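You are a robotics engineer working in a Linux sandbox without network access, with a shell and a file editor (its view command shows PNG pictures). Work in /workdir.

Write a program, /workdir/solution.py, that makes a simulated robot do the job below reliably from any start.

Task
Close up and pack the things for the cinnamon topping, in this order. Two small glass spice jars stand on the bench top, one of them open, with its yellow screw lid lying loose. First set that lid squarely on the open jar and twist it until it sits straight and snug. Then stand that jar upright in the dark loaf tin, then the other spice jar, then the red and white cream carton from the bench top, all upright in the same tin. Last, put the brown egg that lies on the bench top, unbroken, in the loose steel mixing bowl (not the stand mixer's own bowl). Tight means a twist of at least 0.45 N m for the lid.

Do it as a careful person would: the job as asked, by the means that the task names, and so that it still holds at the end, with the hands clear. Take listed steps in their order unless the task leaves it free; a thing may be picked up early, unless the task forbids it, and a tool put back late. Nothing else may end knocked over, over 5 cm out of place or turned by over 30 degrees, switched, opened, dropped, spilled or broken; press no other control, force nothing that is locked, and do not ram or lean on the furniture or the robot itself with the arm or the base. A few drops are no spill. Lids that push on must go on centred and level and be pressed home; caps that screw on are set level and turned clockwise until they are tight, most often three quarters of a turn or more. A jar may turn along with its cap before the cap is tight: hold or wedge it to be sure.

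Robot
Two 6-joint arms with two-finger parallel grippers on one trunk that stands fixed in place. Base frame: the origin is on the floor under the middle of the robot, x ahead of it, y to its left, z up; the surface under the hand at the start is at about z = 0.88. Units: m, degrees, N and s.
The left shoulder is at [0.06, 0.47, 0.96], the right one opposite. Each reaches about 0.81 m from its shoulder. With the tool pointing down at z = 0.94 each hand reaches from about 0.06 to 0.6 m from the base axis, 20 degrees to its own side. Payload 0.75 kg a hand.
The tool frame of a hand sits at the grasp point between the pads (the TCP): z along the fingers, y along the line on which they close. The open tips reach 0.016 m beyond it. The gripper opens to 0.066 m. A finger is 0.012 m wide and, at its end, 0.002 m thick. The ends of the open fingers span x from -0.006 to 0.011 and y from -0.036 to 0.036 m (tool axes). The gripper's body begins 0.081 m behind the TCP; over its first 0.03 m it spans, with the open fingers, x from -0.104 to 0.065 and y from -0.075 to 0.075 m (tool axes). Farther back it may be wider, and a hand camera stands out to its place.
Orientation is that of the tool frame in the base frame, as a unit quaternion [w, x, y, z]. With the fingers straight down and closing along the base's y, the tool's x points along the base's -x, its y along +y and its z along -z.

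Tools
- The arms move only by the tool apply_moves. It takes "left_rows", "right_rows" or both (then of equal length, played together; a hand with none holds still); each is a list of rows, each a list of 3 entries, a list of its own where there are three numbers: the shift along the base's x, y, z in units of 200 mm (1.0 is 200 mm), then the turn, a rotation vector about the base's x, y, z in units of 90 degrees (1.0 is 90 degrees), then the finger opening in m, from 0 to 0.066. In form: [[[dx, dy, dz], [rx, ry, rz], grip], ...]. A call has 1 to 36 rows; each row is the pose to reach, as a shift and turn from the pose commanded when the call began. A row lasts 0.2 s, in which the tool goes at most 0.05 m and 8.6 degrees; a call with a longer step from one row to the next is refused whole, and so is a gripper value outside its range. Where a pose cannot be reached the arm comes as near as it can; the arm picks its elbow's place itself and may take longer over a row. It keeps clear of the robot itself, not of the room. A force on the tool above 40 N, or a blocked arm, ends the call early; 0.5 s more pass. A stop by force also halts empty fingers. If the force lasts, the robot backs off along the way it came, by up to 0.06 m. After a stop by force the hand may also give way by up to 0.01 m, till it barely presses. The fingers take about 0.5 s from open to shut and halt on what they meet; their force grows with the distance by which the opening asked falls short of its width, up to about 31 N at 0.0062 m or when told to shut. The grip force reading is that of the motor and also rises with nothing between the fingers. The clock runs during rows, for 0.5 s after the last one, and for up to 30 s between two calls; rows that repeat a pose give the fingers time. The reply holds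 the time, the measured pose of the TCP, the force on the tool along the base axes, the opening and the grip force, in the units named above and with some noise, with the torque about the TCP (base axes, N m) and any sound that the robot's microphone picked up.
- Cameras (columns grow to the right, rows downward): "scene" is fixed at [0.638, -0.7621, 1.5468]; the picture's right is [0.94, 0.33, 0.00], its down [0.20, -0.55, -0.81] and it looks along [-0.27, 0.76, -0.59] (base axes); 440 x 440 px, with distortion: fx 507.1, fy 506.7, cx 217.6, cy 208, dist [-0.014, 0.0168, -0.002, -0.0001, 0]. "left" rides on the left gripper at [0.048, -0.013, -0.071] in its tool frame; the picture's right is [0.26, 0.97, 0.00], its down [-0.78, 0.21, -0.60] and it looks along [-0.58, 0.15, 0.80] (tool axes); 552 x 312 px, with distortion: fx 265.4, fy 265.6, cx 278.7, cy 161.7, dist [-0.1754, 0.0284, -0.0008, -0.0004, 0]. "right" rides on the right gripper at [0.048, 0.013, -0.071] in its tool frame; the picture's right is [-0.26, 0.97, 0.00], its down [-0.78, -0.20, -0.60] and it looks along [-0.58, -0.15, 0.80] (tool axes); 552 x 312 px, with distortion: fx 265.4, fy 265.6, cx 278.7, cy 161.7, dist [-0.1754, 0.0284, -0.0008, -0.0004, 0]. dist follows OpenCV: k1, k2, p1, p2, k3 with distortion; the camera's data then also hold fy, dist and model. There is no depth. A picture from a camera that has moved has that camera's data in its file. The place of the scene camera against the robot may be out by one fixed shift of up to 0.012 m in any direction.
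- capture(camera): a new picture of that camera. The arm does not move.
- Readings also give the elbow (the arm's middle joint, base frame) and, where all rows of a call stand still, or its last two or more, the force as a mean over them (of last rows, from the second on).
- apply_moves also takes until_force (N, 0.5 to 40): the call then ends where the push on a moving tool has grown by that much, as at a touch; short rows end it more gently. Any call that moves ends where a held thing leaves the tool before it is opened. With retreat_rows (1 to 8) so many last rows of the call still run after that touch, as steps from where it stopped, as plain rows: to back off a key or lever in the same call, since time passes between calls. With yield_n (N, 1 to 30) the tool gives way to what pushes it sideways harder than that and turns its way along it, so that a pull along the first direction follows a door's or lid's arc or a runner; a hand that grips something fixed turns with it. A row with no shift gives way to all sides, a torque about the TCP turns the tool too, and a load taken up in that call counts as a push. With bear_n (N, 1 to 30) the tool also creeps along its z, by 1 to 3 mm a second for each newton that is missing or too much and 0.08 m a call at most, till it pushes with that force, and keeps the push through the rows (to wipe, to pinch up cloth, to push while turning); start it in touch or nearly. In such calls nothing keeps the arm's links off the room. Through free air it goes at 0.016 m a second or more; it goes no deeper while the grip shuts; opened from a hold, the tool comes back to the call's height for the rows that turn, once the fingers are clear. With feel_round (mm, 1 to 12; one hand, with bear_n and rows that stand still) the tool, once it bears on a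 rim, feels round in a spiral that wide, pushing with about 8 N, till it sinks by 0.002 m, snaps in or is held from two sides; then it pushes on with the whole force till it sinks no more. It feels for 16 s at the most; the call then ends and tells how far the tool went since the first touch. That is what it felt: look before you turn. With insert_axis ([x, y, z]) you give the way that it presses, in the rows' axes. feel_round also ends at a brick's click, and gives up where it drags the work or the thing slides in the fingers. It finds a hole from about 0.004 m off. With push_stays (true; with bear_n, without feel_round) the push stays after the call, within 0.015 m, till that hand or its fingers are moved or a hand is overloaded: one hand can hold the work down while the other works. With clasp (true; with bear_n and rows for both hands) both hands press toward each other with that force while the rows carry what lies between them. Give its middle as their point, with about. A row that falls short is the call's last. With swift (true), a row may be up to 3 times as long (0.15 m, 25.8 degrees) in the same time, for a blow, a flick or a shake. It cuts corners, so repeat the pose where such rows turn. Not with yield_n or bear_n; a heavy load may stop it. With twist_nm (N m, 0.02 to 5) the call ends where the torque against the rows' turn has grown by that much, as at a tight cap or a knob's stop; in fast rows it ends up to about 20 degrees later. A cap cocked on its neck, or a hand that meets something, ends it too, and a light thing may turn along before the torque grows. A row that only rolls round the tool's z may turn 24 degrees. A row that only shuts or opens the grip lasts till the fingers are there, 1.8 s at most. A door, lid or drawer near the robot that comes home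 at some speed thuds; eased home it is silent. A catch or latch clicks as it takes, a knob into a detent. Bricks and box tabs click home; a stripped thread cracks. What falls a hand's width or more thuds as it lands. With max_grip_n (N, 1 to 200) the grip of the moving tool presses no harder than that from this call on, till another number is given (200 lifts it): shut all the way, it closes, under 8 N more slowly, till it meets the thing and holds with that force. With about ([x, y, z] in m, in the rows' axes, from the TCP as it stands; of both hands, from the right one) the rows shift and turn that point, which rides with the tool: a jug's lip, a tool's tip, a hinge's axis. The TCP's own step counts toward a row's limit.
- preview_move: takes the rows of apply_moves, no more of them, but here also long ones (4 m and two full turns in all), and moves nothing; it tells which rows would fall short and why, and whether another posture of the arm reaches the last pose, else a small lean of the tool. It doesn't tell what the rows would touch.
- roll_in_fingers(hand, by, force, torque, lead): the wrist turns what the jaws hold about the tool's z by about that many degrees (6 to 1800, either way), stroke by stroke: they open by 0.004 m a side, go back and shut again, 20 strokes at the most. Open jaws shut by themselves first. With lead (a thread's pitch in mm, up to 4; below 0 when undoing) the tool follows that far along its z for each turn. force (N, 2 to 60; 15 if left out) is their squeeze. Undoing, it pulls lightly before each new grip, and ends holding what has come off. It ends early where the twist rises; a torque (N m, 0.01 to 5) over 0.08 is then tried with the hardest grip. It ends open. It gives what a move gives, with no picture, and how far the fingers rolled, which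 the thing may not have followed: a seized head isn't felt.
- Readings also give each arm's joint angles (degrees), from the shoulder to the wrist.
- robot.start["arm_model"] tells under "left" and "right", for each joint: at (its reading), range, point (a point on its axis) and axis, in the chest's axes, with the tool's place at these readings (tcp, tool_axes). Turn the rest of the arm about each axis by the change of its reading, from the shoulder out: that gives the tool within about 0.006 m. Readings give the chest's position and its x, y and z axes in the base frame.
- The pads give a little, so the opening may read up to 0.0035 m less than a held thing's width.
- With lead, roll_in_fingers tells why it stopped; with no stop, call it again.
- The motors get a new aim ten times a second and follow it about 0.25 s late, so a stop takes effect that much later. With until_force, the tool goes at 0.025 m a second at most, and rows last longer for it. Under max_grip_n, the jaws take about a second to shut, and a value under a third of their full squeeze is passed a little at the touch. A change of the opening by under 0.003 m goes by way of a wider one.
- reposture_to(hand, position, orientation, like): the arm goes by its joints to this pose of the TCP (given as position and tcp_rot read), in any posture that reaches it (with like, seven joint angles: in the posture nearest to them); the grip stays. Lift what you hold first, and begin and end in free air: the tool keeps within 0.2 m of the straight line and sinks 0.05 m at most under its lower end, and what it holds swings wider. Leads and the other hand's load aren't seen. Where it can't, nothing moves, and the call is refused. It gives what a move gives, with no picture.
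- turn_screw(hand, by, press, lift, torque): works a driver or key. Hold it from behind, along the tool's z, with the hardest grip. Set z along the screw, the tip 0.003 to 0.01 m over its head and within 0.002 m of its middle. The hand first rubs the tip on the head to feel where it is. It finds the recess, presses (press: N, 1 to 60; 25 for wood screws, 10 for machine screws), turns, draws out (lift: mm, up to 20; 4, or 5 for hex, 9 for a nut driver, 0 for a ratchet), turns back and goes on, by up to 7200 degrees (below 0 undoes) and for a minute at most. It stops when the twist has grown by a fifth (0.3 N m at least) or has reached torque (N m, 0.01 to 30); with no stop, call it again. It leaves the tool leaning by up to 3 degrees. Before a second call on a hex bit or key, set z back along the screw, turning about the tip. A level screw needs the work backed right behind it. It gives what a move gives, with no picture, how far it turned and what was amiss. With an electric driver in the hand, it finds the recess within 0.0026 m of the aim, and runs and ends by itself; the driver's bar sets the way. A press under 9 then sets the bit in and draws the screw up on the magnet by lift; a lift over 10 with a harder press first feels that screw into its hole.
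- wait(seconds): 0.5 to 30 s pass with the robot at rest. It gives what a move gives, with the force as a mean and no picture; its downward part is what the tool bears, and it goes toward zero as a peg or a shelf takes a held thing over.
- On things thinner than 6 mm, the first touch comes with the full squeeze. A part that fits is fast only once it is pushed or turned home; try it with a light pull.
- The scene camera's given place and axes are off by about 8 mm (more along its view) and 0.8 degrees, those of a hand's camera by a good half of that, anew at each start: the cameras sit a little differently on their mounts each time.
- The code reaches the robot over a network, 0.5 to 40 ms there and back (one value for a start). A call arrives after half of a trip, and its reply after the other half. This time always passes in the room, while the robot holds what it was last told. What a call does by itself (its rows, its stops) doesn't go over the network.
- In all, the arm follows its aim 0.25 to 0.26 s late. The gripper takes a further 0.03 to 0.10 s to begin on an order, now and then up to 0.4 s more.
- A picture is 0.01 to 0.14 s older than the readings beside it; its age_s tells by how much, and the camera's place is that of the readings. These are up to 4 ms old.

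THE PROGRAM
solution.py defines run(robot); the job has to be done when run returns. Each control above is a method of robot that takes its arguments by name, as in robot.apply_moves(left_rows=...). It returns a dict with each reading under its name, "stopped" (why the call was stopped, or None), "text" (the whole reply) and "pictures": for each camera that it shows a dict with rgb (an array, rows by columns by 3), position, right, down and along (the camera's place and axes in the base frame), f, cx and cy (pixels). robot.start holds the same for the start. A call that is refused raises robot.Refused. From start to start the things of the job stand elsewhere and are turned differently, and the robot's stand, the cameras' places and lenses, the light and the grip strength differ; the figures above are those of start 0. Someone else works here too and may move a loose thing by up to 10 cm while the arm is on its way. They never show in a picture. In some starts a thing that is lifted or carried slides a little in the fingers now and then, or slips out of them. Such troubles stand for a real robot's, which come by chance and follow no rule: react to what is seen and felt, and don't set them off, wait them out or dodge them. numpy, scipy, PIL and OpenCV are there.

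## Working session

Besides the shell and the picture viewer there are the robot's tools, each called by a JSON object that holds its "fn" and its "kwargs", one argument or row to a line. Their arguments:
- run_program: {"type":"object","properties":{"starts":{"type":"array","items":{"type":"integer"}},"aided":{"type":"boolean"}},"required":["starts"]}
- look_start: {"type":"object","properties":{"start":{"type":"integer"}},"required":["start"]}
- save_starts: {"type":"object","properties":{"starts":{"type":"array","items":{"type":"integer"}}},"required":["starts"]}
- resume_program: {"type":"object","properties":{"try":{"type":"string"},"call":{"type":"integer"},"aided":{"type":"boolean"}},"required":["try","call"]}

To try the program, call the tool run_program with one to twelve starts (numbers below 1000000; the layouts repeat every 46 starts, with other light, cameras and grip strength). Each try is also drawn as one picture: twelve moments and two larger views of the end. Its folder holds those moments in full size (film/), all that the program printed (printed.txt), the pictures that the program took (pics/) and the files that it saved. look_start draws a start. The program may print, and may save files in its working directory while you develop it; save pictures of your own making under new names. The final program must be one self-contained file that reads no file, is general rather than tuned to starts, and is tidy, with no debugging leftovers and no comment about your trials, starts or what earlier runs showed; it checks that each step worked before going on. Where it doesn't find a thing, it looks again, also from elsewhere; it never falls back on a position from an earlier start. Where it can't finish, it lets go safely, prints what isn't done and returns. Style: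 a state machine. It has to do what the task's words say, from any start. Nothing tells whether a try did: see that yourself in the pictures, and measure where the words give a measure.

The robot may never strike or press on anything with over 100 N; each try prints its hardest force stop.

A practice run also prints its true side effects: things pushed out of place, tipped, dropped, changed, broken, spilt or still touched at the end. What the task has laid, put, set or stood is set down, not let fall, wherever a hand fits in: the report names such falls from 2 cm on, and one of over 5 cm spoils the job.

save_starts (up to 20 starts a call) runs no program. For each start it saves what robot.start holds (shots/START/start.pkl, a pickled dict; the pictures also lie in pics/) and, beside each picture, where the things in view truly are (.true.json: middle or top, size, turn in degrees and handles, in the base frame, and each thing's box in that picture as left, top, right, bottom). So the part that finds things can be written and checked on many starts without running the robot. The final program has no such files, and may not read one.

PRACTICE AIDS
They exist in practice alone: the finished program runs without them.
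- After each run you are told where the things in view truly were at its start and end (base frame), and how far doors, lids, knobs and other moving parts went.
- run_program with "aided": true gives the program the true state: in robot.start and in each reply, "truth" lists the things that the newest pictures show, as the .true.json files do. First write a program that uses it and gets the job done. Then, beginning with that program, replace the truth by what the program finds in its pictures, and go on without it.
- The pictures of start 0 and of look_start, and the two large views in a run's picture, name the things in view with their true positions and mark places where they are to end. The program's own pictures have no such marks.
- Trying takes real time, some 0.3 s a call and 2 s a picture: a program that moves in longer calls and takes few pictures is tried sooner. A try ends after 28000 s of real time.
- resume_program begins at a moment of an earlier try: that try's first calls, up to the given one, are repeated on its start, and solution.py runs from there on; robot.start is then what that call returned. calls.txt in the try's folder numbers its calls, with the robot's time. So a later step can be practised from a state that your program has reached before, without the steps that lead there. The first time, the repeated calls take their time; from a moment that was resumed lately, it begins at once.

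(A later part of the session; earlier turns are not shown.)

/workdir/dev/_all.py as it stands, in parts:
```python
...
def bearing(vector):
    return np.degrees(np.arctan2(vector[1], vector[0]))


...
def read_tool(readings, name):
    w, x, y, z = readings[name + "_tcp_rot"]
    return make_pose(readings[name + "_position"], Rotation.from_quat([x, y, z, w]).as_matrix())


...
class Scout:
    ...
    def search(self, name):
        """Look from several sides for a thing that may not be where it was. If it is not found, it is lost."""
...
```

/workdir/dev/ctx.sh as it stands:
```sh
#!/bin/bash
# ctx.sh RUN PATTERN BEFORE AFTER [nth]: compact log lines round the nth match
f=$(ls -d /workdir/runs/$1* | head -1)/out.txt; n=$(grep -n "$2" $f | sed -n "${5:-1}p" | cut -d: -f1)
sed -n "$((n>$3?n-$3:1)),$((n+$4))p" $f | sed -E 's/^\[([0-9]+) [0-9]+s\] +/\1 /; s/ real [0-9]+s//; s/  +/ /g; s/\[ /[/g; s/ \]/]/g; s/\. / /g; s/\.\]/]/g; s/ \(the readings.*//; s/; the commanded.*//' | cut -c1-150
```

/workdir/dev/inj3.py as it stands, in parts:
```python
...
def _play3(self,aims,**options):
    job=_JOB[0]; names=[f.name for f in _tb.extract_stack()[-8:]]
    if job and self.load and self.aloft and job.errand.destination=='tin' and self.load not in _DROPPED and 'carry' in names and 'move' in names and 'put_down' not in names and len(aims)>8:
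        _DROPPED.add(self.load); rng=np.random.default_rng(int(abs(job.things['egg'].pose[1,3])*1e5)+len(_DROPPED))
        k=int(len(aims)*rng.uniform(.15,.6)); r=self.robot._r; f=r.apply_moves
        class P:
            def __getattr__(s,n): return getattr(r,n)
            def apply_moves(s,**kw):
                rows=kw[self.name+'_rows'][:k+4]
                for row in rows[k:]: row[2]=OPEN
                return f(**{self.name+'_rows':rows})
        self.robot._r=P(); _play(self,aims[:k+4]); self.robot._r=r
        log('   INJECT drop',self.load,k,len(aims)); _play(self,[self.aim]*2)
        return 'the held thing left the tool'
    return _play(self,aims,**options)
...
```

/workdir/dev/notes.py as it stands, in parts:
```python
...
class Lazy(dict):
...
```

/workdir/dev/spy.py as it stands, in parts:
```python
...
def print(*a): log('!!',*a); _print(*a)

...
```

{"fn": "run_program", "kwargs": {
  "starts": [23018,23025,25,16,15,33,64,18,46,23002],
  "aided": true
}}

```text
start 23018: the program ran to its end; ended at 637 s after 379 calls; force stops 0; side effects: none; picture: runs/035_start23018/film.png
truly, at the start (base frame, m): spice jar middle [0.446, -0.294, 0.93], turned 50.0 degrees; tin top [0.49, 0.0, 0.884], turned -90.0 degrees; spice jar middle [0.354, 0.113, 0.93], turned -26.0 degrees; single cream carton middle [0.337, 0.254, 0.946], turned 79.0 degrees; egg middle [0.548, -0.168, 0.9], turned -144.0 degrees; lid middle [0.354, 0.113, 0.974], turned -26.0 degrees; lid middle [0.337, 0.254, 1.011], turned 79.0 degrees; lid middle [0.36, -0.12, 0.889], turned -90.0 degrees; loaf tin middle [0.49, 0.0, 0.915], turned -90.0 degrees
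truly, at the end (base frame, m): spice jar middle [0.488, -0.075, 0.934], turned 60.0 degrees; spice jar middle [0.495, -0.004, 0.934], turned -42.0 degrees; single cream carton middle [0.492, 0.065, 0.95], turned 89.0 degrees; egg middle [0.701, -0.196, 0.903], turned 123.0 degrees; lid middle [0.488, -0.075, 0.979], turned -23.0 degrees; lid middle [0.492, 0.065, 1.015], turned 89.0 degrees
truly, parts that move: top steel cabinet drawer slides from 0 (shut) to 475 (open) mm: 0 at the start, 0 to 0 on the way, 0 at the end; second steel cabinet drawer slides from 0 (shut) to 475 (open) mm: 0 at the start, 0 to 0 on the way, 0 at the end; stand mixer beater turns from 0 (shut) to 180 (open) degrees: 0 at the start, 0 to 0 on the way, 0 at the end
Setback in set_down: the lid does not come to rest in its place
Setback in carry: the open jar has slid in the fingers
Setback in carry: the open jar has slid in the fingers
The job is done.

start 23025: the program ran to its end; ended at 524 s after 250 calls; force stops 0; side effects: cinnamon tipped; cinnamon was dropped, not set down; picture: runs/035_start23025/film.png
truly, at the start (base frame, m): spice jar middle [0.362, -0.108, 0.93], turned -106.0 degrees; tin top [0.49, 0.1, 0.884], turned -90.0 degrees; spice jar middle [0.383, 0.251, 0.93], turned 1.0 degrees; single cream carton middle [0.357, 0.437, 0.946], turned 66.0 degrees; egg middle [0.44, -0.196, 0.899], turned 127.0 degrees; lid middle [0.383, 0.251, 0.974], turned 1.0 degrees; lid middle [0.36, -0.02, 0.889], turned -90.0 degrees; loaf tin middle [0.49, 0.1, 0.915], turned -90.0 degrees; lid middle [0.357, 0.437, 1.011], turned 66.0 degrees; steel mixing bowl middle [0.588, -0.176, 0.927], turned 168.0 degrees
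truly, at the end (base frame, m): tin top [0.49, 0.1, 0.884], turned -90.0 degrees; spice jar middle [0.383, 0.251, 0.93], turned 1.0 degrees; single cream carton middle [0.357, 0.437, 0.946], turned 66.0 degrees; egg middle [0.44, -0.196, 0.899], turned 127.0 degrees; lid middle [0.357, 0.437, 1.011], turned 66.0 degrees; lid middle [0.383, 0.251, 0.974], turned 1.0 degrees; baking tray middle [0.434, -0.653, 0.893], turned -82.0 degrees; stiff baking liner middle [0.434, -0.653, 0.882], turned -82.0 degrees; loaf tin middle [0.49, 0.1, 0.915], turned -90.0 degrees
truly, parts that move: top steel cabinet drawer slides from 0 (shut) to 475 (open) mm: 0 at the start, 0 to 0 on the way, 0 at the end; second steel cabinet drawer slides from 0 (shut) to 475 (open) mm: 0 at the start, 0 to 0 on the way, 0 at the end
Setback in carry: the open jar has left the fingers
Not done: stand the open jar in the tin; stand the other jar in the tin; stand the carton in the tin; put the egg in the bowl unharmed; find the open jar

start 25: the program ran to its end; ended at 478 s after 270 calls; force stops 0; side effects: none; picture: runs/035_start25/film.png
truly, at the start (base frame, m): spice jar middle [0.362, -0.108, 0.93], turned -106.0 degrees; tin top [0.49, 0.1, 0.884], turned -90.0 degrees; spice jar middle [0.383, 0.251, 0.93], turned 1.0 degrees; single cream carton middle [0.357, 0.437, 0.946], turned 66.0 degrees; egg middle [0.44, -0.196, 0.899], turned 127.0 degrees; lid middle [0.383, 0.251, 0.974], turned 1.0 degrees; lid middle [0.36, -0.02, 0.889], turned -90.0 degrees; loaf tin middle [0.49, 0.1, 0.915], turned -90.0 degrees; lid middle [0.357, 0.437, 1.011], turned 66.0 degrees; steel mixing bowl middle [0.588, -0.176, 0.927], turned 168.0 degrees
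truly, at the end (base frame, m): spice jar middle [0.493, 0.023, 0.934], turned -106.0 degrees; spice jar middle [0.494, 0.092, 0.934], turned -13.0 degrees; single cream carton middle [0.491, 0.166, 0.95], turned 0.0 degrees; lid middle [0.491, 0.166, 1.015], turned 0.0 degrees; lid middle [0.494, 0.092, 0.978], turned -13.0 degrees; baking tray middle [0.434, -0.653, 0.893], turned -82.0 degrees; stiff baking liner middle [0.434, -0.653, 0.882], turned -82.0 degrees; loaf tin middle [0.49, 0.1, 0.915], turned -90.0 degrees
truly, parts that move: top steel cabinet drawer slides from 0 (shut) to 475 (open) mm: 0 at the start, 0 to 0 on the way, 0 at the end; second steel cabinet drawer slides from 0 (shut) to 475 (open) mm: 0 at the start, 0 to 0 on the way, 0 at the end; stand mixer beater turns from 0 (shut) to 180 (open) degrees: 0 at the start, 0 to 0 on the way, 0 at the end
The job is done.

start 16: the program ran to its end; ended at 559 s after 313 calls; force stops 0; side effects: none; picture: runs/035_start16/film.png
truly, at the start (base frame, m): spice jar middle [0.335, -0.213, 0.93], turned 139.0 degrees; tin top [0.49, 0.1, 0.884], turned -90.0 degrees; spice jar middle [0.346, 0.22, 0.93], turned -171.0 degrees; single cream carton middle [0.46, 0.419, 0.946], turned 85.0 degrees; egg middle [0.479, -0.124, 0.899], turned 16.0 degrees; bowl top [0.678, -0.18, 0.884], turned 20.0 degrees; lid middle [0.346, 0.22, 0.974], turned -171.0 degrees; lid middle [0.36, -0.02, 0.889], turned -90.0 degrees; loaf tin middle [0.49, 0.1, 0.915], turned -90.0 degrees; lid middle [0.46, 0.419, 1.011], turned 85.0 degrees
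truly, at the end (base frame, m): spice jar middle [0.492, 0.022, 0.934], turned 153.0 degrees; spice jar middle [0.495, 0.086, 0.934], turned -170.0 degrees; single cream carton middle [0.494, 0.163, 0.95], turned 90.0 degrees; egg middle [0.67, -0.189, 0.903], turned 107.0 degrees; bowl top [0.678, -0.185, 0.884], turned 20.0 degrees; lid middle [0.494, 0.163, 1.015], turned 90.0 degrees; lid middle [0.495, 0.086, 0.978], turned -170.0 degrees; baking tray middle [0.434, -0.653, 0.893], turned -82.0 degrees; stiff baking liner middle [0.434, -0.653, 0.882], turned -82.0 degrees; loaf tin middle [0.49, 0.1, 0.915], turned -90.0 degrees; lid middle [0.492, 0.022, 0.979], turned -7.0 degrees
truly, parts that move: top steel cabinet drawer slides from 0 (shut) to 475 (open) mm: 0 at the start, 0 to 0 on the way, 0 at the end; second steel cabinet drawer slides from 0 (shut) to 475 (open) mm: 0 at the start, 0 to 0 on the way, 0 at the end; stand mixer beater turns from 0 (shut) to 180 (open) degrees: 0 at the start, 0 to 0 on the way, 0 at the end; stand mixer head turns from 0 (shut) to 50 (open) degrees: -0 at the start, -0 to -0 on the way, -0 at the end; dial turns from 0 (shut) to 355 (open) degrees: 0 at the start, 0 to 0 on the way, 0 at the end
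The job is done.

start 15: the program ran to its end; ended at 540 s after 290 calls; force stops 0; side effects: none; picture: runs/035_start15/film.png
truly, at the start (base frame, m): spice jar middle [0.495, -0.174, 0.93], turned 161.0 degrees; tin top [0.49, 0.1, 0.884], turned -90.0 degrees; spice jar middle [0.329, 0.155, 0.93], turned 166.0 degrees; single cream carton middle [0.363, 0.338, 0.946], turned -161.0 degrees; egg middle [0.531, -0.252, 0.899], turned -111.0 degrees; lid middle [0.329, 0.155, 0.974], turned 166.0 degrees; lid middle [0.363, 0.338, 1.011], turned -161.0 degrees; lid middle [0.36, -0.02, 0.889], turned -90.0 degrees; loaf tin middle [0.49, 0.1, 0.915], turned -90.0 degrees
truly, at the end (base frame, m): spice jar middle [0.492, 0.026, 0.934], turned 168.0 degrees; spice jar middle [0.492, 0.092, 0.934], turned 166.0 degrees; single cream carton middle [0.492, 0.166, 0.95], turned -180.0 degrees; lid middle [0.492, 0.166, 1.015], turned -180.0 degrees; lid middle [0.492, 0.092, 0.978], turned 166.0 degrees; baking tray middle [0.434, -0.653, 0.893], turned -82.0 degrees; stiff baking liner middle [0.434, -0.653, 0.882], turned -82.0 degrees; loaf tin middle [0.49, 0.1, 0.915], turned -90.0 degrees
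truly, parts that move: top steel cabinet drawer slides from 0 (shut) to 475 (open) mm: 0 at the start, 0 to 0 on the way, 0 at the end; second steel cabinet drawer slides from 0 (shut) to 475 (open) mm: 0 at the start, 0 to 0 on the way, 0 at the end; dial turns from 0 (shut) to 355 (open) degrees: 0 at the start, 0 to 0 on the way, 0 at the end
The job is done.

start 33: the program ran to its end; ended at 456 s after 247 calls; force stops 0; side effects: none; picture: runs/035_start33/film.png
truly, at the start (base frame, m): spice jar middle [0.33, -0.06, 0.93], turned 179.0 degrees; spice jar middle [0.309, 0.227, 0.93], turned -13.0 degrees; single cream carton middle [0.307, 0.309, 0.946], turned -91.0 degrees; egg middle [0.463, -0.251, 0.899], turned 19.0 degrees; lid middle [0.309, 0.227, 0.974], turned -13.0 degrees; lid middle [0.307, 0.309, 1.011], turned -91.0 degrees; lid middle [0.31, -0.12, 0.889], turned -90.0 degrees; loaf tin middle [0.44, 0.0, 0.915], turned -90.0 degrees; raw bun middle [0.616, 0.08, 0.902]
truly, at the end (base frame, m): spice jar middle [0.444, -0.069, 0.934], turned -167.0 degrees; tin top [0.44, 0.0, 0.884], turned -90.0 degrees; spice jar middle [0.445, -0.008, 0.934], turned -104.0 degrees; single cream carton middle [0.441, 0.065, 0.95], turned -90.0 degrees; lid middle [0.441, 0.065, 1.015], turned -90.0 degrees; lid middle [0.444, -0.069, 0.979], turned 9.0 degrees
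truly, parts that move: top steel cabinet drawer slides from 0 (shut) to 475 (open) mm: 0 at the start, 0 to 0 on the way, 0 at the end; second steel cabinet drawer slides from 0 (shut) to 475 (open) mm: 0 at the start, 0 to 0 on the way, 0 at the end; stand mixer beater turns from 0 (shut) to 180 (open) degrees: 0 at the start, 0 to 0 on the way, 0 at the end; right bench fridge door turns from 0 (shut) to 105 (open) degrees: 0 at the start, 0 to 0 on the way, 0 at the end
The job is done.

start 64: the program ran to its end; ended at 486 s after 264 calls; force stops 0; side effects: none; picture: runs/035_start64/film.png
truly, at the start (base frame, m): spice jar middle [0.446, -0.294, 0.93], turned 50.0 degrees; tin top [0.49, 0.0, 0.884], turned -90.0 degrees; spice jar middle [0.354, 0.113, 0.93], turned -26.0 degrees; single cream carton middle [0.337, 0.254, 0.946], turned 79.0 degrees; egg middle [0.548, -0.168, 0.9], turned -144.0 degrees; bowl top [0.705, -0.197, 0.884], turned -121.0 degrees; lid middle [0.354, 0.113, 0.974], turned -26.0 degrees; lid middle [0.337, 0.254, 1.011], turned 79.0 degrees; lid middle [0.36, -0.12, 0.889], turned -90.0 degrees; loaf tin middle [0.49, 0.0, 0.915], turned -90.0 degrees
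truly, at the end (base frame, m): spice jar middle [0.491, -0.069, 0.934], turned 79.0 degrees; tin top [0.49, 0.0, 0.884], turned -90.0 degrees; spice jar middle [0.495, -0.001, 0.934], turned -43.0 degrees; single cream carton middle [0.492, 0.064, 0.95], turned 90.0 degrees; egg middle [0.718, -0.218, 0.904], turned -78.0 degrees; bowl top [0.707, -0.2, 0.884], turned -125.0 degrees; lid middle [0.492, 0.064, 1.015], turned 90.0 degrees; lid middle [0.491, -0.069, 0.979], turned 29.0 degrees
truly, parts that move: top steel cabinet drawer slides from 0 (shut) to 475 (open) mm: 0 at the start, 0 to 0 on the way, 0 at the end; second steel cabinet drawer slides from 0 (shut) to 475 (open) mm: 0 at the start, 0 to 0 on the way, 0 at the end; stand mixer beater turns from 0 (shut) to 180 (open) degrees: 0 at the start, 0 to 0 on the way, 0 at the end
The job is done.

start 18: the program ran to its end; ended at 536 s after 312 calls; force stops 0; side effects: none; picture: runs/035_start18/film.png
truly, at the start (base frame, m): spice jar middle [0.446, -0.294, 0.93], turned 50.0 degrees; tin top [0.49, 0.0, 0.884], turned -90.0 degrees; spice jar middle [0.354, 0.113, 0.93], turned -26.0 degrees; single cream carton middle [0.337, 0.254, 0.946], turned 79.0 degrees; egg middle [0.548, -0.168, 0.9], turned -144.0 degrees; lid middle [0.337, 0.254, 1.011], turned 79.0 degrees; lid middle [0.36, -0.12, 0.889], turned -90.0 degrees; lid middle [0.354, 0.113, 0.974], turned -26.0 degrees; loaf tin middle [0.49, 0.0, 0.915], turned -90.0 degrees
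truly, at the end (base frame, m): spice jar middle [0.494, -0.07, 0.934], turned 79.0 degrees; spice jar middle [0.497, -0.004, 0.934], turned -42.0 degrees; single cream carton middle [0.492, 0.066, 0.95], turned 90.0 degrees; egg middle [0.702, -0.202, 0.904], turned 144.0 degrees; lid middle [0.492, 0.066, 1.015], turned 90.0 degrees; lid middle [0.494, -0.07, 0.979], turned 40.0 degrees
truly, parts that move: top steel cabinet drawer slides from 0 (shut) to 475 (open) mm: 0 at the start, 0 to 0 on the way, 0 at the end; second steel cabinet drawer slides from 0 (shut) to 475 (open) mm: 0 at the start, 0 to 0 on the way, 0 at the end; stand mixer beater turns from 0 (shut) to 180 (open) degrees: 0 at the start, 0 to 0 on the way, 0 at the end; dial turns from 0 (shut) to 355 (open) degrees: 0 at the start, 0 to 0 on the way, 0 at the end
Setback in set_down: the lid does not come to rest in its place
The job is done.

start 46: the program ran to its end; ended at 440 s after 246 calls; force stops 0; side effects: none; picture: runs/035_start46/film.png
truly, at the start (base frame, m): spice jar middle [0.4, -0.166, 0.93], turned 113.0 degrees; tin top [0.416, 0.02, 0.884], turned 93.0 degrees; spice jar middle [0.299, 0.19, 0.93], turned 9.0 degrees; single cream carton middle [0.435, 0.357, 0.946], turned -38.0 degrees; egg middle [0.285, -0.323, 0.899], turned 34.0 degrees; bowl top [0.661, -0.28, 0.884], turned -158.0 degrees; lid middle [0.299, 0.19, 0.974], turned 9.0 degrees; lid middle [0.31, -0.12, 0.889], turned -90.0 degrees; loaf tin middle [0.416, 0.02, 0.915], turned 93.0 degrees; lid middle [0.435, 0.357, 1.011], turned -38.0 degrees; raw bun middle [0.616, 0.08, 0.902]; steel mixing bowl middle [0.661, -0.28, 0.927], turned -158.0 degrees
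truly, at the end (base frame, m): spice jar middle [0.423, -0.05, 0.934], turned 100.0 degrees; tin top [0.416, 0.02, 0.884], turned 93.0 degrees; spice jar middle [0.42, 0.013, 0.934], turned 12.0 degrees; single cream carton middle [0.413, 0.084, 0.95], turned -86.0 degrees; egg middle [0.655, -0.284, 0.903], turned -66.0 degrees; bowl top [0.661, -0.28, 0.884], turned -158.0 degrees; lid middle [0.413, 0.084, 1.015], turned -86.0 degrees; lid middle [0.423, -0.05, 0.979], turned -18.0 degrees; lid middle [0.42, 0.013, 0.978], turned 12.0 degrees
truly, parts that move: second steel cabinet drawer slides from 0 (shut) to 475 (open) mm: 0 at the start, 0 to 0 on the way, 0 at the end; stand mixer beater turns from 0 (shut) to 180 (open) degrees: 0 at the start, 0 to 0 on the way, 0 at the end; top steel cabinet drawer slides from 0 (shut) to 475 (open) mm: 0 at the start, 0 to 0 on the way, 0 at the end; stand mixer head turns from 0 (shut) to 50 (open) degrees: -0 at the start, -0 to -0 on the way, -0 at the end; dial turns from 0 (shut) to 355 (open) degrees: 0 at the start, 0 to 0 on the way, 0 at the end
The job is done.

start 23002: the program ran to its end; ended at 662 s after 404 calls; force stops 0; side effects: none; picture: runs/035_start23002/film.png
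truly, at the start (base frame, m): spice jar middle [0.386, -0.049, 0.93], turned -70.0 degrees; tin top [0.417, 0.143, 0.884], turned -95.0 degrees; spice jar middle [0.294, 0.373, 0.93], turned -116.0 degrees; single cream carton middle [0.402, 0.339, 0.946], turned -178.0 degrees; egg middle [0.421, -0.27, 0.899], turned 144.0 degrees; lid middle [0.402, 0.339, 1.011], turned -178.0 degrees; lid middle [0.294, 0.373, 0.974], turned -116.0 degrees; loaf tin middle [0.417, 0.143, 0.915], turned -95.0 degrees; baking tray middle [0.384, -0.653, 0.893], turned -82.0 degrees; stiff baking liner middle [0.384, -0.653, 0.882], turned -82.0 degrees; lid middle [0.31, -0.02, 0.889], turned -90.0 degrees; raw bun middle [0.616, 0.18, 0.902]; raw dough twist middle [0.403, -0.778, 0.894]; raw bun middle [0.62, 0.365, 0.905]; small baking tray middle [0.645, 0.27, 0.893], turned -92.0 degrees
truly, at the end (base frame, m): spice jar middle [0.412, 0.068, 0.934], turned -74.0 degrees; tin top [0.417, 0.143, 0.884], turned -95.0 degrees; spice jar middle [0.424, 0.129, 0.934], turned -132.0 degrees; single cream carton middle [0.425, 0.208, 0.95], turned 175.0 degrees; lid middle [0.425, 0.208, 1.015], turned 175.0 degrees; lid middle [0.424, 0.129, 0.978], turned -132.0 degrees; loaf tin middle [0.417, 0.143, 0.915], turned -95.0 degrees; lid middle [0.412, 0.068, 0.979], turned 58.0 degrees; baking tray middle [0.384, -0.653, 0.893], turned -82.0 degrees; stiff baking liner middle [0.384, -0.653, 0.882], turned -82.0 degrees; raw bun middle [0.62, 0.365, 0.905]
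truly, parts that move: top steel cabinet drawer slides from 0 (shut) to 475 (open) mm: 0 at the start, 0 to 0 on the way, 0 at the end; second steel cabinet drawer slides from 0 (shut) to 475 (open) mm: 0 at the start, 0 to 0 on the way, 0 at the end; right bench fridge door turns from 0 (shut) to 105 (open) degrees: 0 at the start, 0 to 0 on the way, 0 at the end; stand mixer beater turns from 0 (shut) to 180 (open) degrees: 0 at the start, 0 to 0 on the way, 0 at the end; dial turns from 0 (shut) to 355 (open) degrees: 0 at the start, 0 to 0 on the way, 0 at the end
Setback in set_down: the lid does not come to rest in its place
Setback in set_down: the lid does not come to rest in its place
Setback in carry: the open jar has left the fingers
The job is done.
```

```bash
cd /workdir && dev/ctx.sh 035_start23025 "has left the fingers" 22 40 | cut -c1-190; echo ------; dev/ctx.sh 035_start23002 "has left the fingers" 16 16 | cut -c1-190; echo -----; grep -h "load .*\(jar\|carton\)" runs/035_start23018/out.txt | cut -c1-170
```

```text
155 turned 257.0 tight True
155 == release_jar open jar
156 r [0.27 -0.3806 1.1709] err [-0 -0.5 0.9] 0.3 F [9 2 9] w 0.0521 
158 grip l 0.066 w 0.0661 0.1 [0.3389 -0.1087 0.9213] 
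159 l [0.2806 -0.0927 0.9167] err [-0.2 1 -4.6] 0.7 F [2 -20 -9] w 0.0661 
159 == review open jar
160 truth spice jar [0.333, -0.109, 0.93] -126.0 0
160 truth lid [0.333, -0.109, 0.975] 6.0 0
162 l [0.2695 0.3806 1.1711] err [-0.4 0.5 1.1] 0.2 F [10 -2 6] w 0.0661 
164 sight open jar [160, 163, 164] d [-1.4 4.6 0.5] [0.3347 -0.1066 0.8816] tilt0 s0.60 
164 track open jar [160, 163, 164] d [0 0 1] 0.61 wide [-0 0 -0] 0.59
164 == choose open jar
164 == pick open jar
164 plan left cost 8.0 lean 45 h 0.068 q [62 33 74 19 30 -27] goal [0.4904 0.0319 0.8845]
165 r [0.2694 -0.3803 1.17] err [-0.6 -0.3 0] 0.5 F [8 -1 10] w 0.0521 
166 l [0.3209 -0.0544 1.0023] err [-0.2 0.8 -0.2] 0.3 F [2 -2 6] w 0.0631 
167 sight open jar [167] d [-0.8 0.2 -0.8] [0.3339 -0.1064 0.8808] tilt0 s0.68 
168 l [0.3317 -0.0982 0.9567] err [0 -0.1 -0.6] 0.3 F [-8 16 0] w 0.0631 
169 l [0.3341 -0.1074 0.9492] err [0.2 -1.1 0.4] 0.1 F [-8 16 1] w 0.0631 
170 grip l 0.0 w 0.041 29.1 [0.3339 -0.1086 0.9501] 
172 l [0.3371 -0.1051 1.0403] err [2.4 1.4 1.8] 0.6 F [1 -1 -8] w 0.0 
172 == carry open jar
172 !! Setback in carry: the open jar has left the fingers
172 == recover open jar
174 grip l 0.014 w 0.0141 0.1 [0.3367 -0.105 1.0406] 
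175 l [0.3369 -0.1045 1.1314] err [0.1 0.4 15.8] 1.5 F [-12 22 -14] w 0.0141 
175 == review open jar
176 truth spice jar [0.117, -0.283, 0.022] 146.0 90
177 r [0.2716 -0.3791 1.1687] err [1.5 1 -1.3] 0.4 F [-8 -2 -12] w 0.0521 
178 l [0.2699 0.3804 1.1705] err [-0 0.3 0.5] 0.2 F [9 -2 7] w 0.0141 
180 sight open jar [179, 180] d [-12.7 6.3 0.7] [0.3238 -0.0964 0.8813] tilt0 s0.15 NOT SEEN
180 track tin [179, 180] d [-1 1 2] 0.69 wide [0 0 1] 0.60
180 stays open jar False [179, 180] 0.15 mark 0.0
180 SEARCH open jar
181 l [0.2196 0.1667 1.1716] err [0.4 0.1 -0.9] 0.3 F [-3 8 -9] w 0.0141 
183 l [0.2694 0.3803 1.1703] err [-0.5 0.2 0.3] 0.4 F [10 -2 8] w 0.0141 
185 r [0.2193 -0.1331 1.1485] err [0.3 -0.5 0.1] 0.2 F [-7 -14 -14] w 0.0521 
187 r [0.2751 -0.2061 1.1481] err [0.7 0.6 -0.2] 0.2 F [9 12 12] w 0.0521 
189 r [0.3655 -0.2212 1.1487] err [-0.5 -1.2 0.3] 0.2 F [-17 -8 -14] w 0.0521 
191 r [0.27 -0.3793 1.1695] err [-0 0.7 -0.5] 0.3 F [9 -2 12] w 0.0521 
192 stays open jar False [184, 186, 188, 190] 0.09 mark 0.0
192 find open jar 6 NOT FOUND
192 == choose open jar
192 == seek open jar
193 l [0.2198 0.4892 1.2007] err [-0.2 -0.9 0.7] 0.2 F [3 3 -7] w 0.0141 
195 l [0.2803 0.35 1.1895] err [0.3 -0.1 -0.5] 0.4 F [-4 5 -7] w 0.0141 
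197 l [0.2296 0.2803 1.1603] err [-0.5 0.3 0.3] 0.4 F [6 -6 9] w 0.0141 
199 l [0.3613 0.2899 1.3093] err [1.2 -0.1 -0.7] 0.2 F [-12 4 -23] w 0.0141 
201 l [0.2888 0.1601 1.2206] err [-1.3 0.1 0.6] 0.5 F [8 -15 15] w 0.0141 
203 l [0.2205 0.0461 1.254] err [0.5 -3.9 -6] 0.8 F [4 -12 15] w 0.0141 
205 l [0.2302 0.0529 1.1944] err [0.1 2.9 4.4] 0.6 F [2 -6 10] w 0.0141 
207 l [0.2002 0.0006 1.1174] err [0.1 0.6 -2.7] 0.6 F [-4 24 -15] w 0.0141 
209 l [0.2696 0.3811 1.174] err [-0.4 1.1 4] 0.6 F [7 -2 10] w 0.0141 
210 r [0.1991 -0.2597 1.2698] err [-0.9 0.2 -0.2] 0.1 F [-2 -7 -17] w 0.0521 
212 r [0.2397 -0.0715 1.1805] err [-0.3 -1.5 0.5] 0.4 F [-5 -16 -12] w 0.0521 
214 r [0.3108 -0.208 1.1497] err [0.8 2 -0.3] 0.6 F [10 14 12] w 0.0521 
216 r [0.2704 -0.3803 1.1703] err [0.4 -0.3 0.4] 0.6 F [10 -2 12] w 0.0521 
216 track tin [202, 204, 213, 215] d [1 -0 1] 0.73 wide [2 0 -1] 0.63
216 find open jar 11 NOT FOUND
216 == choose open jar
216 == seek open jar
217 l [0.2197 0.5287 1.1806] err [-0.2 -1.3 0.6] 0.3 F [4 0 -5] w 0.0141 
219 l [0.2799 0.3909 1.17] err [-0.1 0.8 -0] 0.4 F [-6 4 -7] w 0.0141 
------
254 track open jar [249, 253] d [-0 0 -0] 0.60 wide [-0 0 -0] 0.61
254 == choose open jar
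254 == pick open jar
254 plan left cost 7.6 lean 45 h 0.068 q [63 33 74 33 36 -48] goal [0.4093 0.0765 0.8834]
255 r [0.2691 -0.3793 1.171] err [-1 0.8 1] 0.4 F [8 0 11] w 0.0515 
256 l [0.2883 -0.0627 0.9944] err [-1.7 -0.2 -6.3] 0.7 F [-7 15 -2] w 0.063 
257 sight open jar [257] d [1.1 -0.4 0.8] [0.2915 -0.1152 0.8802] tilt0 s0.61 
258 l [0.2939 -0.0655 1.0074] err [2.8 -2.6 5.9] 0.8 F [0 -3 -8] w 0.063 
259 l [0.2911 -0.0633 1.0017] err [-0 -0.5 0.1] 0.3 F [11 -17 0] w 0.063 
260 l [0.2894 -0.1041 0.9577] err [-1.9 3.1 0.9] 0.4 F [-7 16 1] w 0.063 
261 l [0.2935 -0.1164 0.9467] err [2.2 -0.8 -1.5] 0.3 F [-9 16 -1] w 0.063 
262 l [0.2909 -0.1161 0.9451] err [-0.4 -0.5 -3.2] 0.6 F [9 -14 -4] w 0.063 
263 l [0.2918 -0.1162 0.949] err [0.5 -0.6 0.8] 0.2 F [9 -19 -2] w 0.063 
264 grip l 0.0 w 0.041 33.3 [0.2919 -0.1157 0.9489] 
266 l [0.2899 -0.1155 1.0403] err [-0.2 -0.3 2.9] 0.3 F [1 -1 -9] w 0.0 
266 == carry open jar
266 !! Setback in carry: the open jar has left the fingers
266 == recover open jar
268 grip l 0.014 w 0.014 0.1 [0.2898 -0.1155 1.0403] 
269 l [0.2897 -0.1143 1.1307] err [0.1 1.3 15.4] 1.7 F [-11 24 -12] w 0.014 
269 == review open jar
270 truth spice jar [0.286, -0.127, 0.93] -70.0 0
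270 truth lid [0.286, -0.127, 0.975] 62.0 0
271 r [0.2733 -0.3809 1.1685] err [3.2 -0.8 -1.5] 0.3 F [-8 -1 -11] w 0.0515 
272 l [0.2707 0.3791 1.1676] err [0.8 -0.8 -2.3] 0.5 F [10 -1 7] w 0.014 
274 sight open jar [273] d [-3.3 -3 0.7] [0.2864 -0.1183 0.8802] tilt0 s0.59 
274 track tin [273] d [1 -1 0] 0.74 wide [1 -1 -0] 0.67
274 track open jar [273] d [-0 1 0] 0.59 wide [-0 1 0] 0.56
274 == choose open jar
274 == pick open jar
274 plan left cost 7.7 lean 45 h 0.068 q [63 33 74 33 36 -47] goal [0.4093 0.0765 0.8834]
275 r [0.2682 -0.3798 1.1705] err [-1.9 0.3 0.5] 0.1 F [8 -1 10] w 0.0515 
276 l [0.2851 -0.0652 1.0019] err [-1.2 0.3 0.6] 0.2 F [2 -1 6] w 0.0631 
-----
[56 141s]    load open jar [56] w 0.0416 slid(tool) [0.7 1.1 3.8] [ 0.  -0.8  0. ] [ 0.4464 -0.2959  0.9095] tilt1 s0.68 print 0 sank 4
[59 146s]    load open jar [59] w 0.0416 slid(tool) [-0.8  0.1 -1. ] [-0.  -0.2  0. ] [ 0.3506 -0.0457  0.9206] tilt0 s0.67 print 0 sank -1
[218 387s]    load open jar [218] w 0.0382 slid(tool) [20.5  2.  25.7] [-0.   2.2 -0. ] [ 0.3496 -0.0508  0.9368] tilt3 s0.60 print None sank 32
[241 421s]    load open jar [241] w 0.0377 slid(tool) [19.3  2.  45.9] [-0.  -6.7  0. ] [ 0.3529 -0.038   0.9193] tilt6 s0.58 print None sank 49
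[263 454s]    load open jar [263] w 0.0411 slid(tool) [-2.6 -2.5  1.8] [ 0.   4.1 -0. ] [ 0.3444 -0.0364  0.9686] tilt3 s0.40 print 0 sank -0
[266 457s]    load open jar [266] w 0.0411 slid(tool) [ 1.5 -0.1  3.8] [ 0.   1.2 -0. ] [ 0.4935 -0.0759  0.9654] tilt1 s0.41 print 3 sank 4
[286 488s]    load other jar [286] w 0.0411 slid(tool) [ 0.2 -0.8  2.4] [ 0.  -0.1  0. ] [0.357  0.1112 0.9673] tilt0 s0.66 print None sank 1
[289 491s]    load other jar [289] w 0.0411 slid(tool) [-0.7  0.3 -0.9] [-0. -1.  0.] [ 0.4919 -0.0021  0.9676] tilt1 s0.45 print None sank -0
[312 524s]    load carton [312] w 0.0554 slid(tool) [ 3.4 -0.6 -1.6] [ 0.  -0.7  0. ] [0.34   0.2553 0.967 ] tilt1 s0.49 print 0 sank 1
[315 528s]    load carton [315] w 0.0554 slid(tool) [-0.1  0.9 -0.2] [-0.   0.4 -0. ] [0.4958 0.0632 0.966 ] tilt1 s0.49 print 0 sank -0
```

View /workdir/runs/035_start23025/film.png

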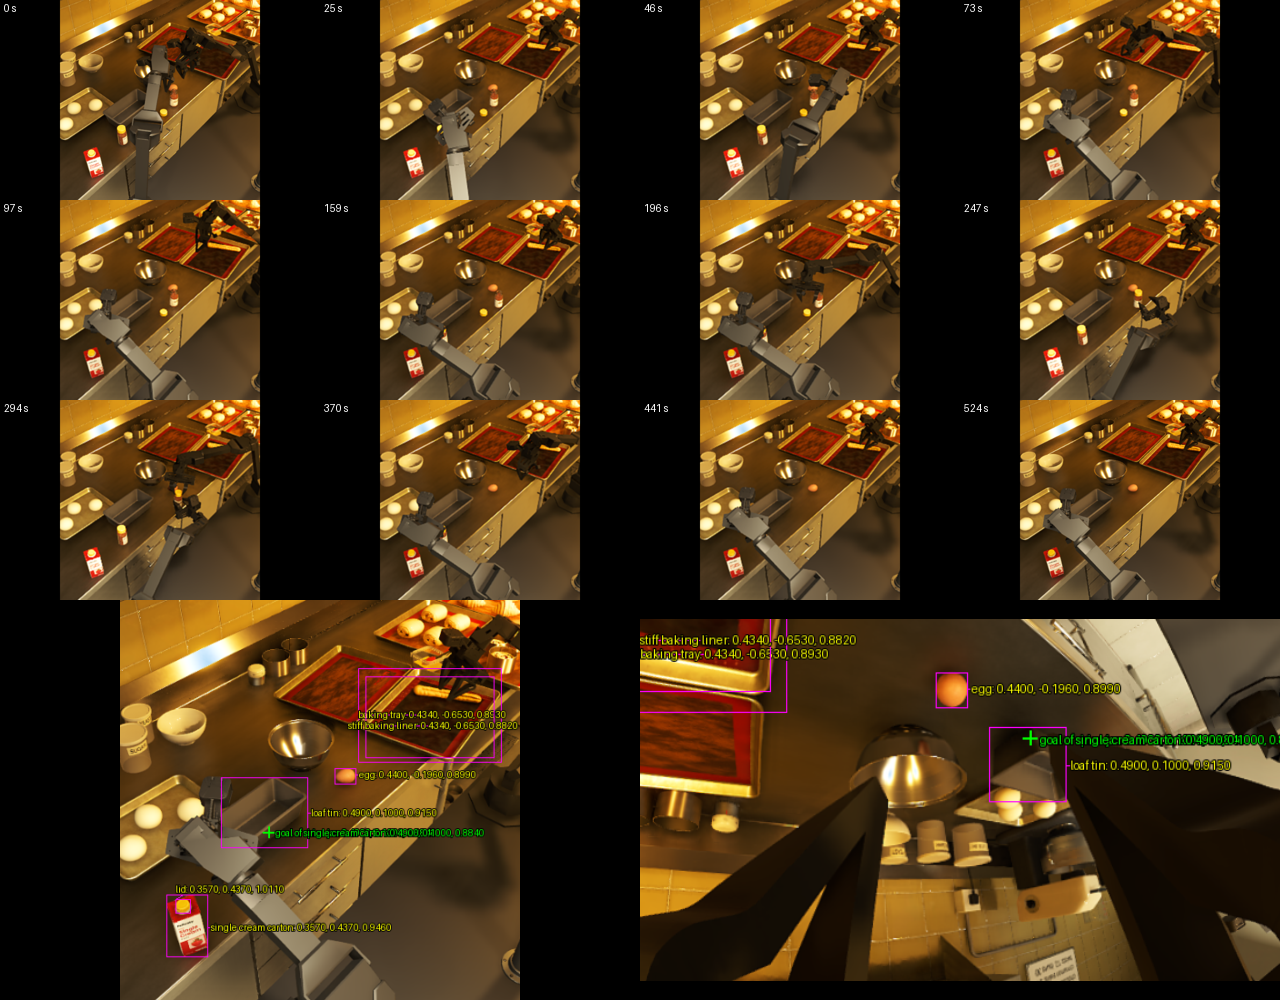

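```bash
cd /workdir/dev && cat > t66.py <<'E'
"""all lifts of tall things: grasp and outcome"""
import glob,re,sys,os
from notes import *
n=0
for f in sorted(glob.glob('/workdir/runs/0[23]*_start*/out.txt')):
    L=open(f).read().split('\n'); run=f.split('/')[-2]
    if any('INJECT' in l for l in L): continue
    for i,l in enumerate(L):
        m=re.search(r'== pick (open jar|other jar|carton|lid|egg)',l)
        if not m: continue
        blk=[]
        for k in L[i+1:]:
            if '== choose' in k: break
            blk.append(k)
        if not any('grip' in k for k in blk): continue
        n+=1
        out=[k for k in blk if '!!' in k and ('left the' in k or 'thing left' in k)]
        if not out: continue
        plan=re.search(r'plan (\w+).*lean (\d+) h ([\d.]+)',blk[0])
        g=[k for k in blk if ' grip ' in k][0]; c=int(re.match(r'\[(\d+)',g).group(1))
        head=None
        if os.path.exists(f.replace('out.txt','log.pkl')):
            try:
                V=Lazy(run); t=read_tool(V.R[c-1],plan.group(1)); head=round(bearing(t[:3,2]))
            except Exception as e: pass
        j=blk.index(out[0]); tn={'carton':'single cream','lid':'truth lid','egg':'truth egg'}.get(m.group(1),'spice jar')
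        tr=[k.split('truth')[1] for k in blk[j:] if 'truth' in k and tn in k][:1]
        last=[k for k in blk[:j] if ' err ' in k][-1]
        print(run,c,m.group(1),plan.groups(),'head',head,'at',g.split('[')[-1][:22],'z',re.search(r'\[[^\]]*\s([\d.]+) *\] err',last).group(1),'->',tr)
print(n)
E
python3 t66.py
```

```text
021_start4 169 other jar ('left', '30', '0.068') head -29 at 0.3224 0.1669 0.9472]  z 1.0348 -> [' spice jar [0.363, 0.198, 0.902] 115.0 90']
022_start15 189 other jar ('left', '30', '0.068') head -44 at 0.3356 0.1552 0.9486]  z 1.0417 -> []
023_start15 186 other jar ('left', '30', '0.068') head -45 at 0.3354 0.1545 0.9481]  z 1.027 -> [' spice jar [0.375, 0.129, 0.93] 164.0 0']
031_start62 149 open jar ('right', '46', '0.068') head 75 at  0.3329 -0.1989  0.950 z 1.0412 -> [' spice jar [0.34, -0.203, 0.93] 132.0 0']
032_start46 140 open jar ('right', '31', '0.068') head 73 at  0.2903 -0.0251  0.950 z 1.0387 -> [' spice jar [0.279, -0.023, 0.93] 132.0 0']
032_start46 171 open jar ('right', '30', '0.068') head 88 at  0.2749 -0.0222  0.950 z 1.038 -> []
034_start23002 148 open jar ('left', '30', '0.068') head -75 at  0.2919 -0.1107  0.948 z 1.0376 -> [' spice jar [0.294, -0.115, 0.93] -74.0 0']
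034_start23018 311 egg ('right', '24', '0.024') head 43 at  0.4996 -0.2681  0.907 z 1.036 -> [' egg [6.137, -1.299, -60.025] 149.0 153']
035_start23002 264 open jar ('left', '45', '0.068') head -88 at  0.2919 -0.1157  0.948 z 1.0403 -> [' spice jar [0.286, -0.127, 0.93] -70.0 0']
035_start23025 170 open jar ('left', '45', '0.068') head -75 at  0.3339 -0.1086  0.950 z 1.0403 -> [' spice jar [0.117, -0.283, 0.022] 146.0 90']
514
```

```bash
cd /workdir/dev && cat > t67.py <<'E'
import glob,re,collections
C=collections.defaultdict(list)
for f in sorted(glob.glob('/workdir/runs/0[23]*_start*/out.txt')):
    L=open(f).read().split('\n'); run=f.split('/')[-2]
    if any('INJECT' in l for l in L): continue
    for i,l in enumerate(L):
        m=re.search(r'== pick (open jar|other jar|carton|lid|egg)',l)
        if not m: continue
        blk=[]
        for k in L[i+1:]:
            if '== choose' in k: break
            blk.append(k)
        if not any('grip' in k for k in blk): continue
        plan=re.search(r'plan (\w+).*lean (\d+) h ([\d.]+).*goal (.*)',blk[0])
        if not plan: continue
        gi=[j for j,k in enumerate(blk) if ' grip ' in k][0]
        try:
            z0=float(blk[gi].split('[')[-1].split(']')[0].split()[2]); z1=float(re.search(r'\[[^\]]*\s([\d.]+) *\] err',blk[gi+1]).group(1))
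        except Exception: continue
        out=any('!!' in k and ('left the' in k or 'thing left' in k) for k in blk)
        ld=[k for k in blk if ' load ' in k][:1]; s=0
        if ld:
            v=[float(x) for x in re.search(r'slid\(tool\) \[([^\]]*)\]',ld[0]).group(1).split()]; s=(v[0]**2+v[2]**2)**.5
        name=m.group(1).split()[-1]
        C[(name,plan.group(3) if name in('jar','carton') else '','high' if z1-z0>.05 else 'low')].append('out' if out else round(s) if s>8 else 0)
for k,v in sorted(C.items()): print(k,len(v),[x for x in v if x])
E
python3 t67.py; grep -h "q5\|grip l\|  l \[" ../runs/035_start23018/out.txt | sed -n 1,3p >/dev/null; ./ctx.sh 035_start23018 "has slid" 14 10 | cut -c1-170
```

```text
('carton', '0.078', 'high') 73 [44]
('carton', '0.092', 'high') 3 []
('carton', '0.105', 'high') 1 []
('egg', '', 'low') 76 ['out']
('jar', '0.055', 'high') 13 [28]
('jar', '0.055', 'low') 73 [13, 28, 15]
('jar', '0.068', 'high') 157 [39, 'out', 'out', 43, 'out', 34, 'out', 'out', 'out', 'out', 'out', 50, 'out']
('lid', '', 'high') 95 []
('lid', '', 'low') 15 []
213 r [0.3532 -0.0506 0.9616] err [1.2 -0.1 0.8] 0.3 F [-10 -12 0] w 0.0629 
214 r [0.3537 -0.0448 0.9511] err [0.2 -0.2 0.6] 0.5 F [2 1 7] w 0.0629 
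215 grip r 0.0 w 0.0424 33.3 [0.3533 -0.0446 0.9508] 
216 truth lid [0.349, -0.041, 0.975] -10.0 0
217 r [0.3537 -0.0443 1.0377] err [0.3 0.6 -3.4] 0.5 F [0 -0 -10] w 0.0382 
217 == carry open jar
218 truth spice jar [0.35, -0.042, 0.983] 70.0 2
218 truth lid [0.349, -0.042, 1.028] -13.0 2
218 load open jar [218] w 0.0382 slid(tool) [20.5 2 25.7] [-0 2.2 -0] [0.3496 -0.0508 0.9368] tilt3 s0.60 print None sank 32
219 r [0.3531 -0.0449 1.0246] err [-0.5 -0.7 1.9] 0.1 F [2 1 5] w 0.0382 press 
220 r [0.3528 -0.045 1.0108] err [-0.3 -0.1 1.2] 0.3 F [1 1 5] w 0.0382 press 
221 r [0.352 -0.0453 0.9974] err [-0.8 -0.3 1.6] 0.2 F [1 1 6] w 0.0382 press 
222 r [0.3518 -0.0454 0.9853] err [-0.2 -0.1 2.9] 0.3 F [0 1 7] w 0.0382 press 
223 r [0.3537 -0.0419 0.9848] err [2 3.5 14.5] 1.9 F [7 8 18] w 0.038 press 
223 !! Setback in carry: the open jar has slid in the fingers
223 == recover open jar
225 grip r 0.052 w 0.052 0.2 [0.3533 -0.0428 0.9852] 
226 r [0.3533 -0.043 1.0627] err [0 -0.3 2.5] 0.2 F [1 1 -8] w 0.052 
226 == review open jar
227 truth spice jar [0.35, -0.045, 0.93] 71.0 0
227 truth lid [0.35, -0.045, 0.975] -13.0 0
228 l [0.2701 0.3807 1.1691] err [0.1 0.6 -0.9] 0.3 F [-7 -5 -12] w 0.066 
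229 r [0.2704 -0.38 1.1701] err [0.4 0 0.1] 0.2 F [10 3 7] w 0.052 
231 sight open jar [230] d [1.9 -2.9 1.1] [0.3525 -0.0483 0.8844] tilt1 s0.63 
231 track tin [230, 231] d [-2 -1 2] 0.67 wide [-1 -1 0] 0.61
```

```bash
cd /workdir/dev && cat t42.py; cat js.py; cat lays.py | head -30
```

```text
from t33 import *
for k in sorted(B):
    ok,tr,done=simulate(k,'none',9); print(k,ok,*tr,flush=True)
"""job state from a saved choose, offline"""
from lib import *
import _all
def job_at(run,call):
    d=glob.glob(f'/workdir/runs/{run}*')[0]; D=pickle.load(open(d+'/log.pkl','rb'))
    class R: start=D['start']; Refused=KeyError
    j=Job(R); S=pickle.loads(D['saves'][call])
    vars(j).update(S['simple']); vars(j.room).update(S['room']); j.readings.update(S['readings'])
    j.things.update({k:Thing(getattr(_all,s),p,sc) for k,(s,p,sc) in S['things'].items()})
    for h,a,b in zip(j.hands,S['hands'],S['arms']): vars(h).update(a); vars(h.arm).update(b)
    return j,D
from lib import *
import json
def layout(k):
    T={}
    for c in ('scene','left','right'):
        j=json.load(open(f'/workdir/shots/{k}/pics/000_{c}.true.json')); j=j if isinstance(j,list) else j.get('things',j)
        for t in j: T[(t['name'],tuple(t.get('centre',t.get('top'))))]=t
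    return list(T.values())
START=pickle.load(open('/workdir/shots/0/start.pkl','rb'))
if __name__=='__main__':
    a=Arm('right',START); print(np.degrees(a.limits).T,a.points,a.tool,norm(a.points[2]-a.points[1]),norm(a.points[4]-a.points[2]),norm(a.tool[:3,3]-a.points[4]))
    import collections; C=collections.defaultdict(list)
    for k in range(34):
        L=layout(k); lid=[t for t in L if t['name']=='lid' and t['centre'][2]<.9]
        if not lid: print(k,'no lid'); continue
        e=lid[0]['centre'][0]-.06
        for t in L:
            if 'centre' in t and t['centre'][2]>.87: C[t['name']].append([t['centre'][0]-e,t['centre'][1],t['centre'][2]]+t.get('size',[0,0,0]))
    for n,v in C.items(): v=np.array(v); print(n,len(v),v[:,:3].min(0),v[:,:3].max(0),v[:,3:].max(0))
def scene_of(k):
    L=layout(k); g=lambda n:[t for t in L if t['name']==n]; P=lambda t,yaw=0:make_pose(list(t.get('centre',t.get('top'))[:2])+[.88],turn(UP*np.radians(yaw)))
    lids=g('lid'); lid=[t for t in lids if t['centre'][2]<.9][0]; jars=sorted(g('spice jar'),key=lambda t:t['centre'][1])
    T=dict(lid=Thing(LID,P(lid)),jar1=Thing(OPEN_JAR,P(jars[0])),jar2=Thing(JAR,P(jars[1])),carton=Thing(CARTON,P(g('single cream carton')[0],g('single cream carton')[0]['yaw'])),
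      egg=Thing(EGG,P(g('egg')[0],g('egg')[0]['yaw']+90)),tin=Thing(TIN,P(g('loaf tin')[0],g('loaf tin')[0]['yaw'])),bowl=Thing(BOWL,P((g('bowl')+g('steel mixing bowl')+[dict(centre=[lid['centre'][0]+.32,-.22])])[0])))
    return T,lid['centre'][0]-.06
```

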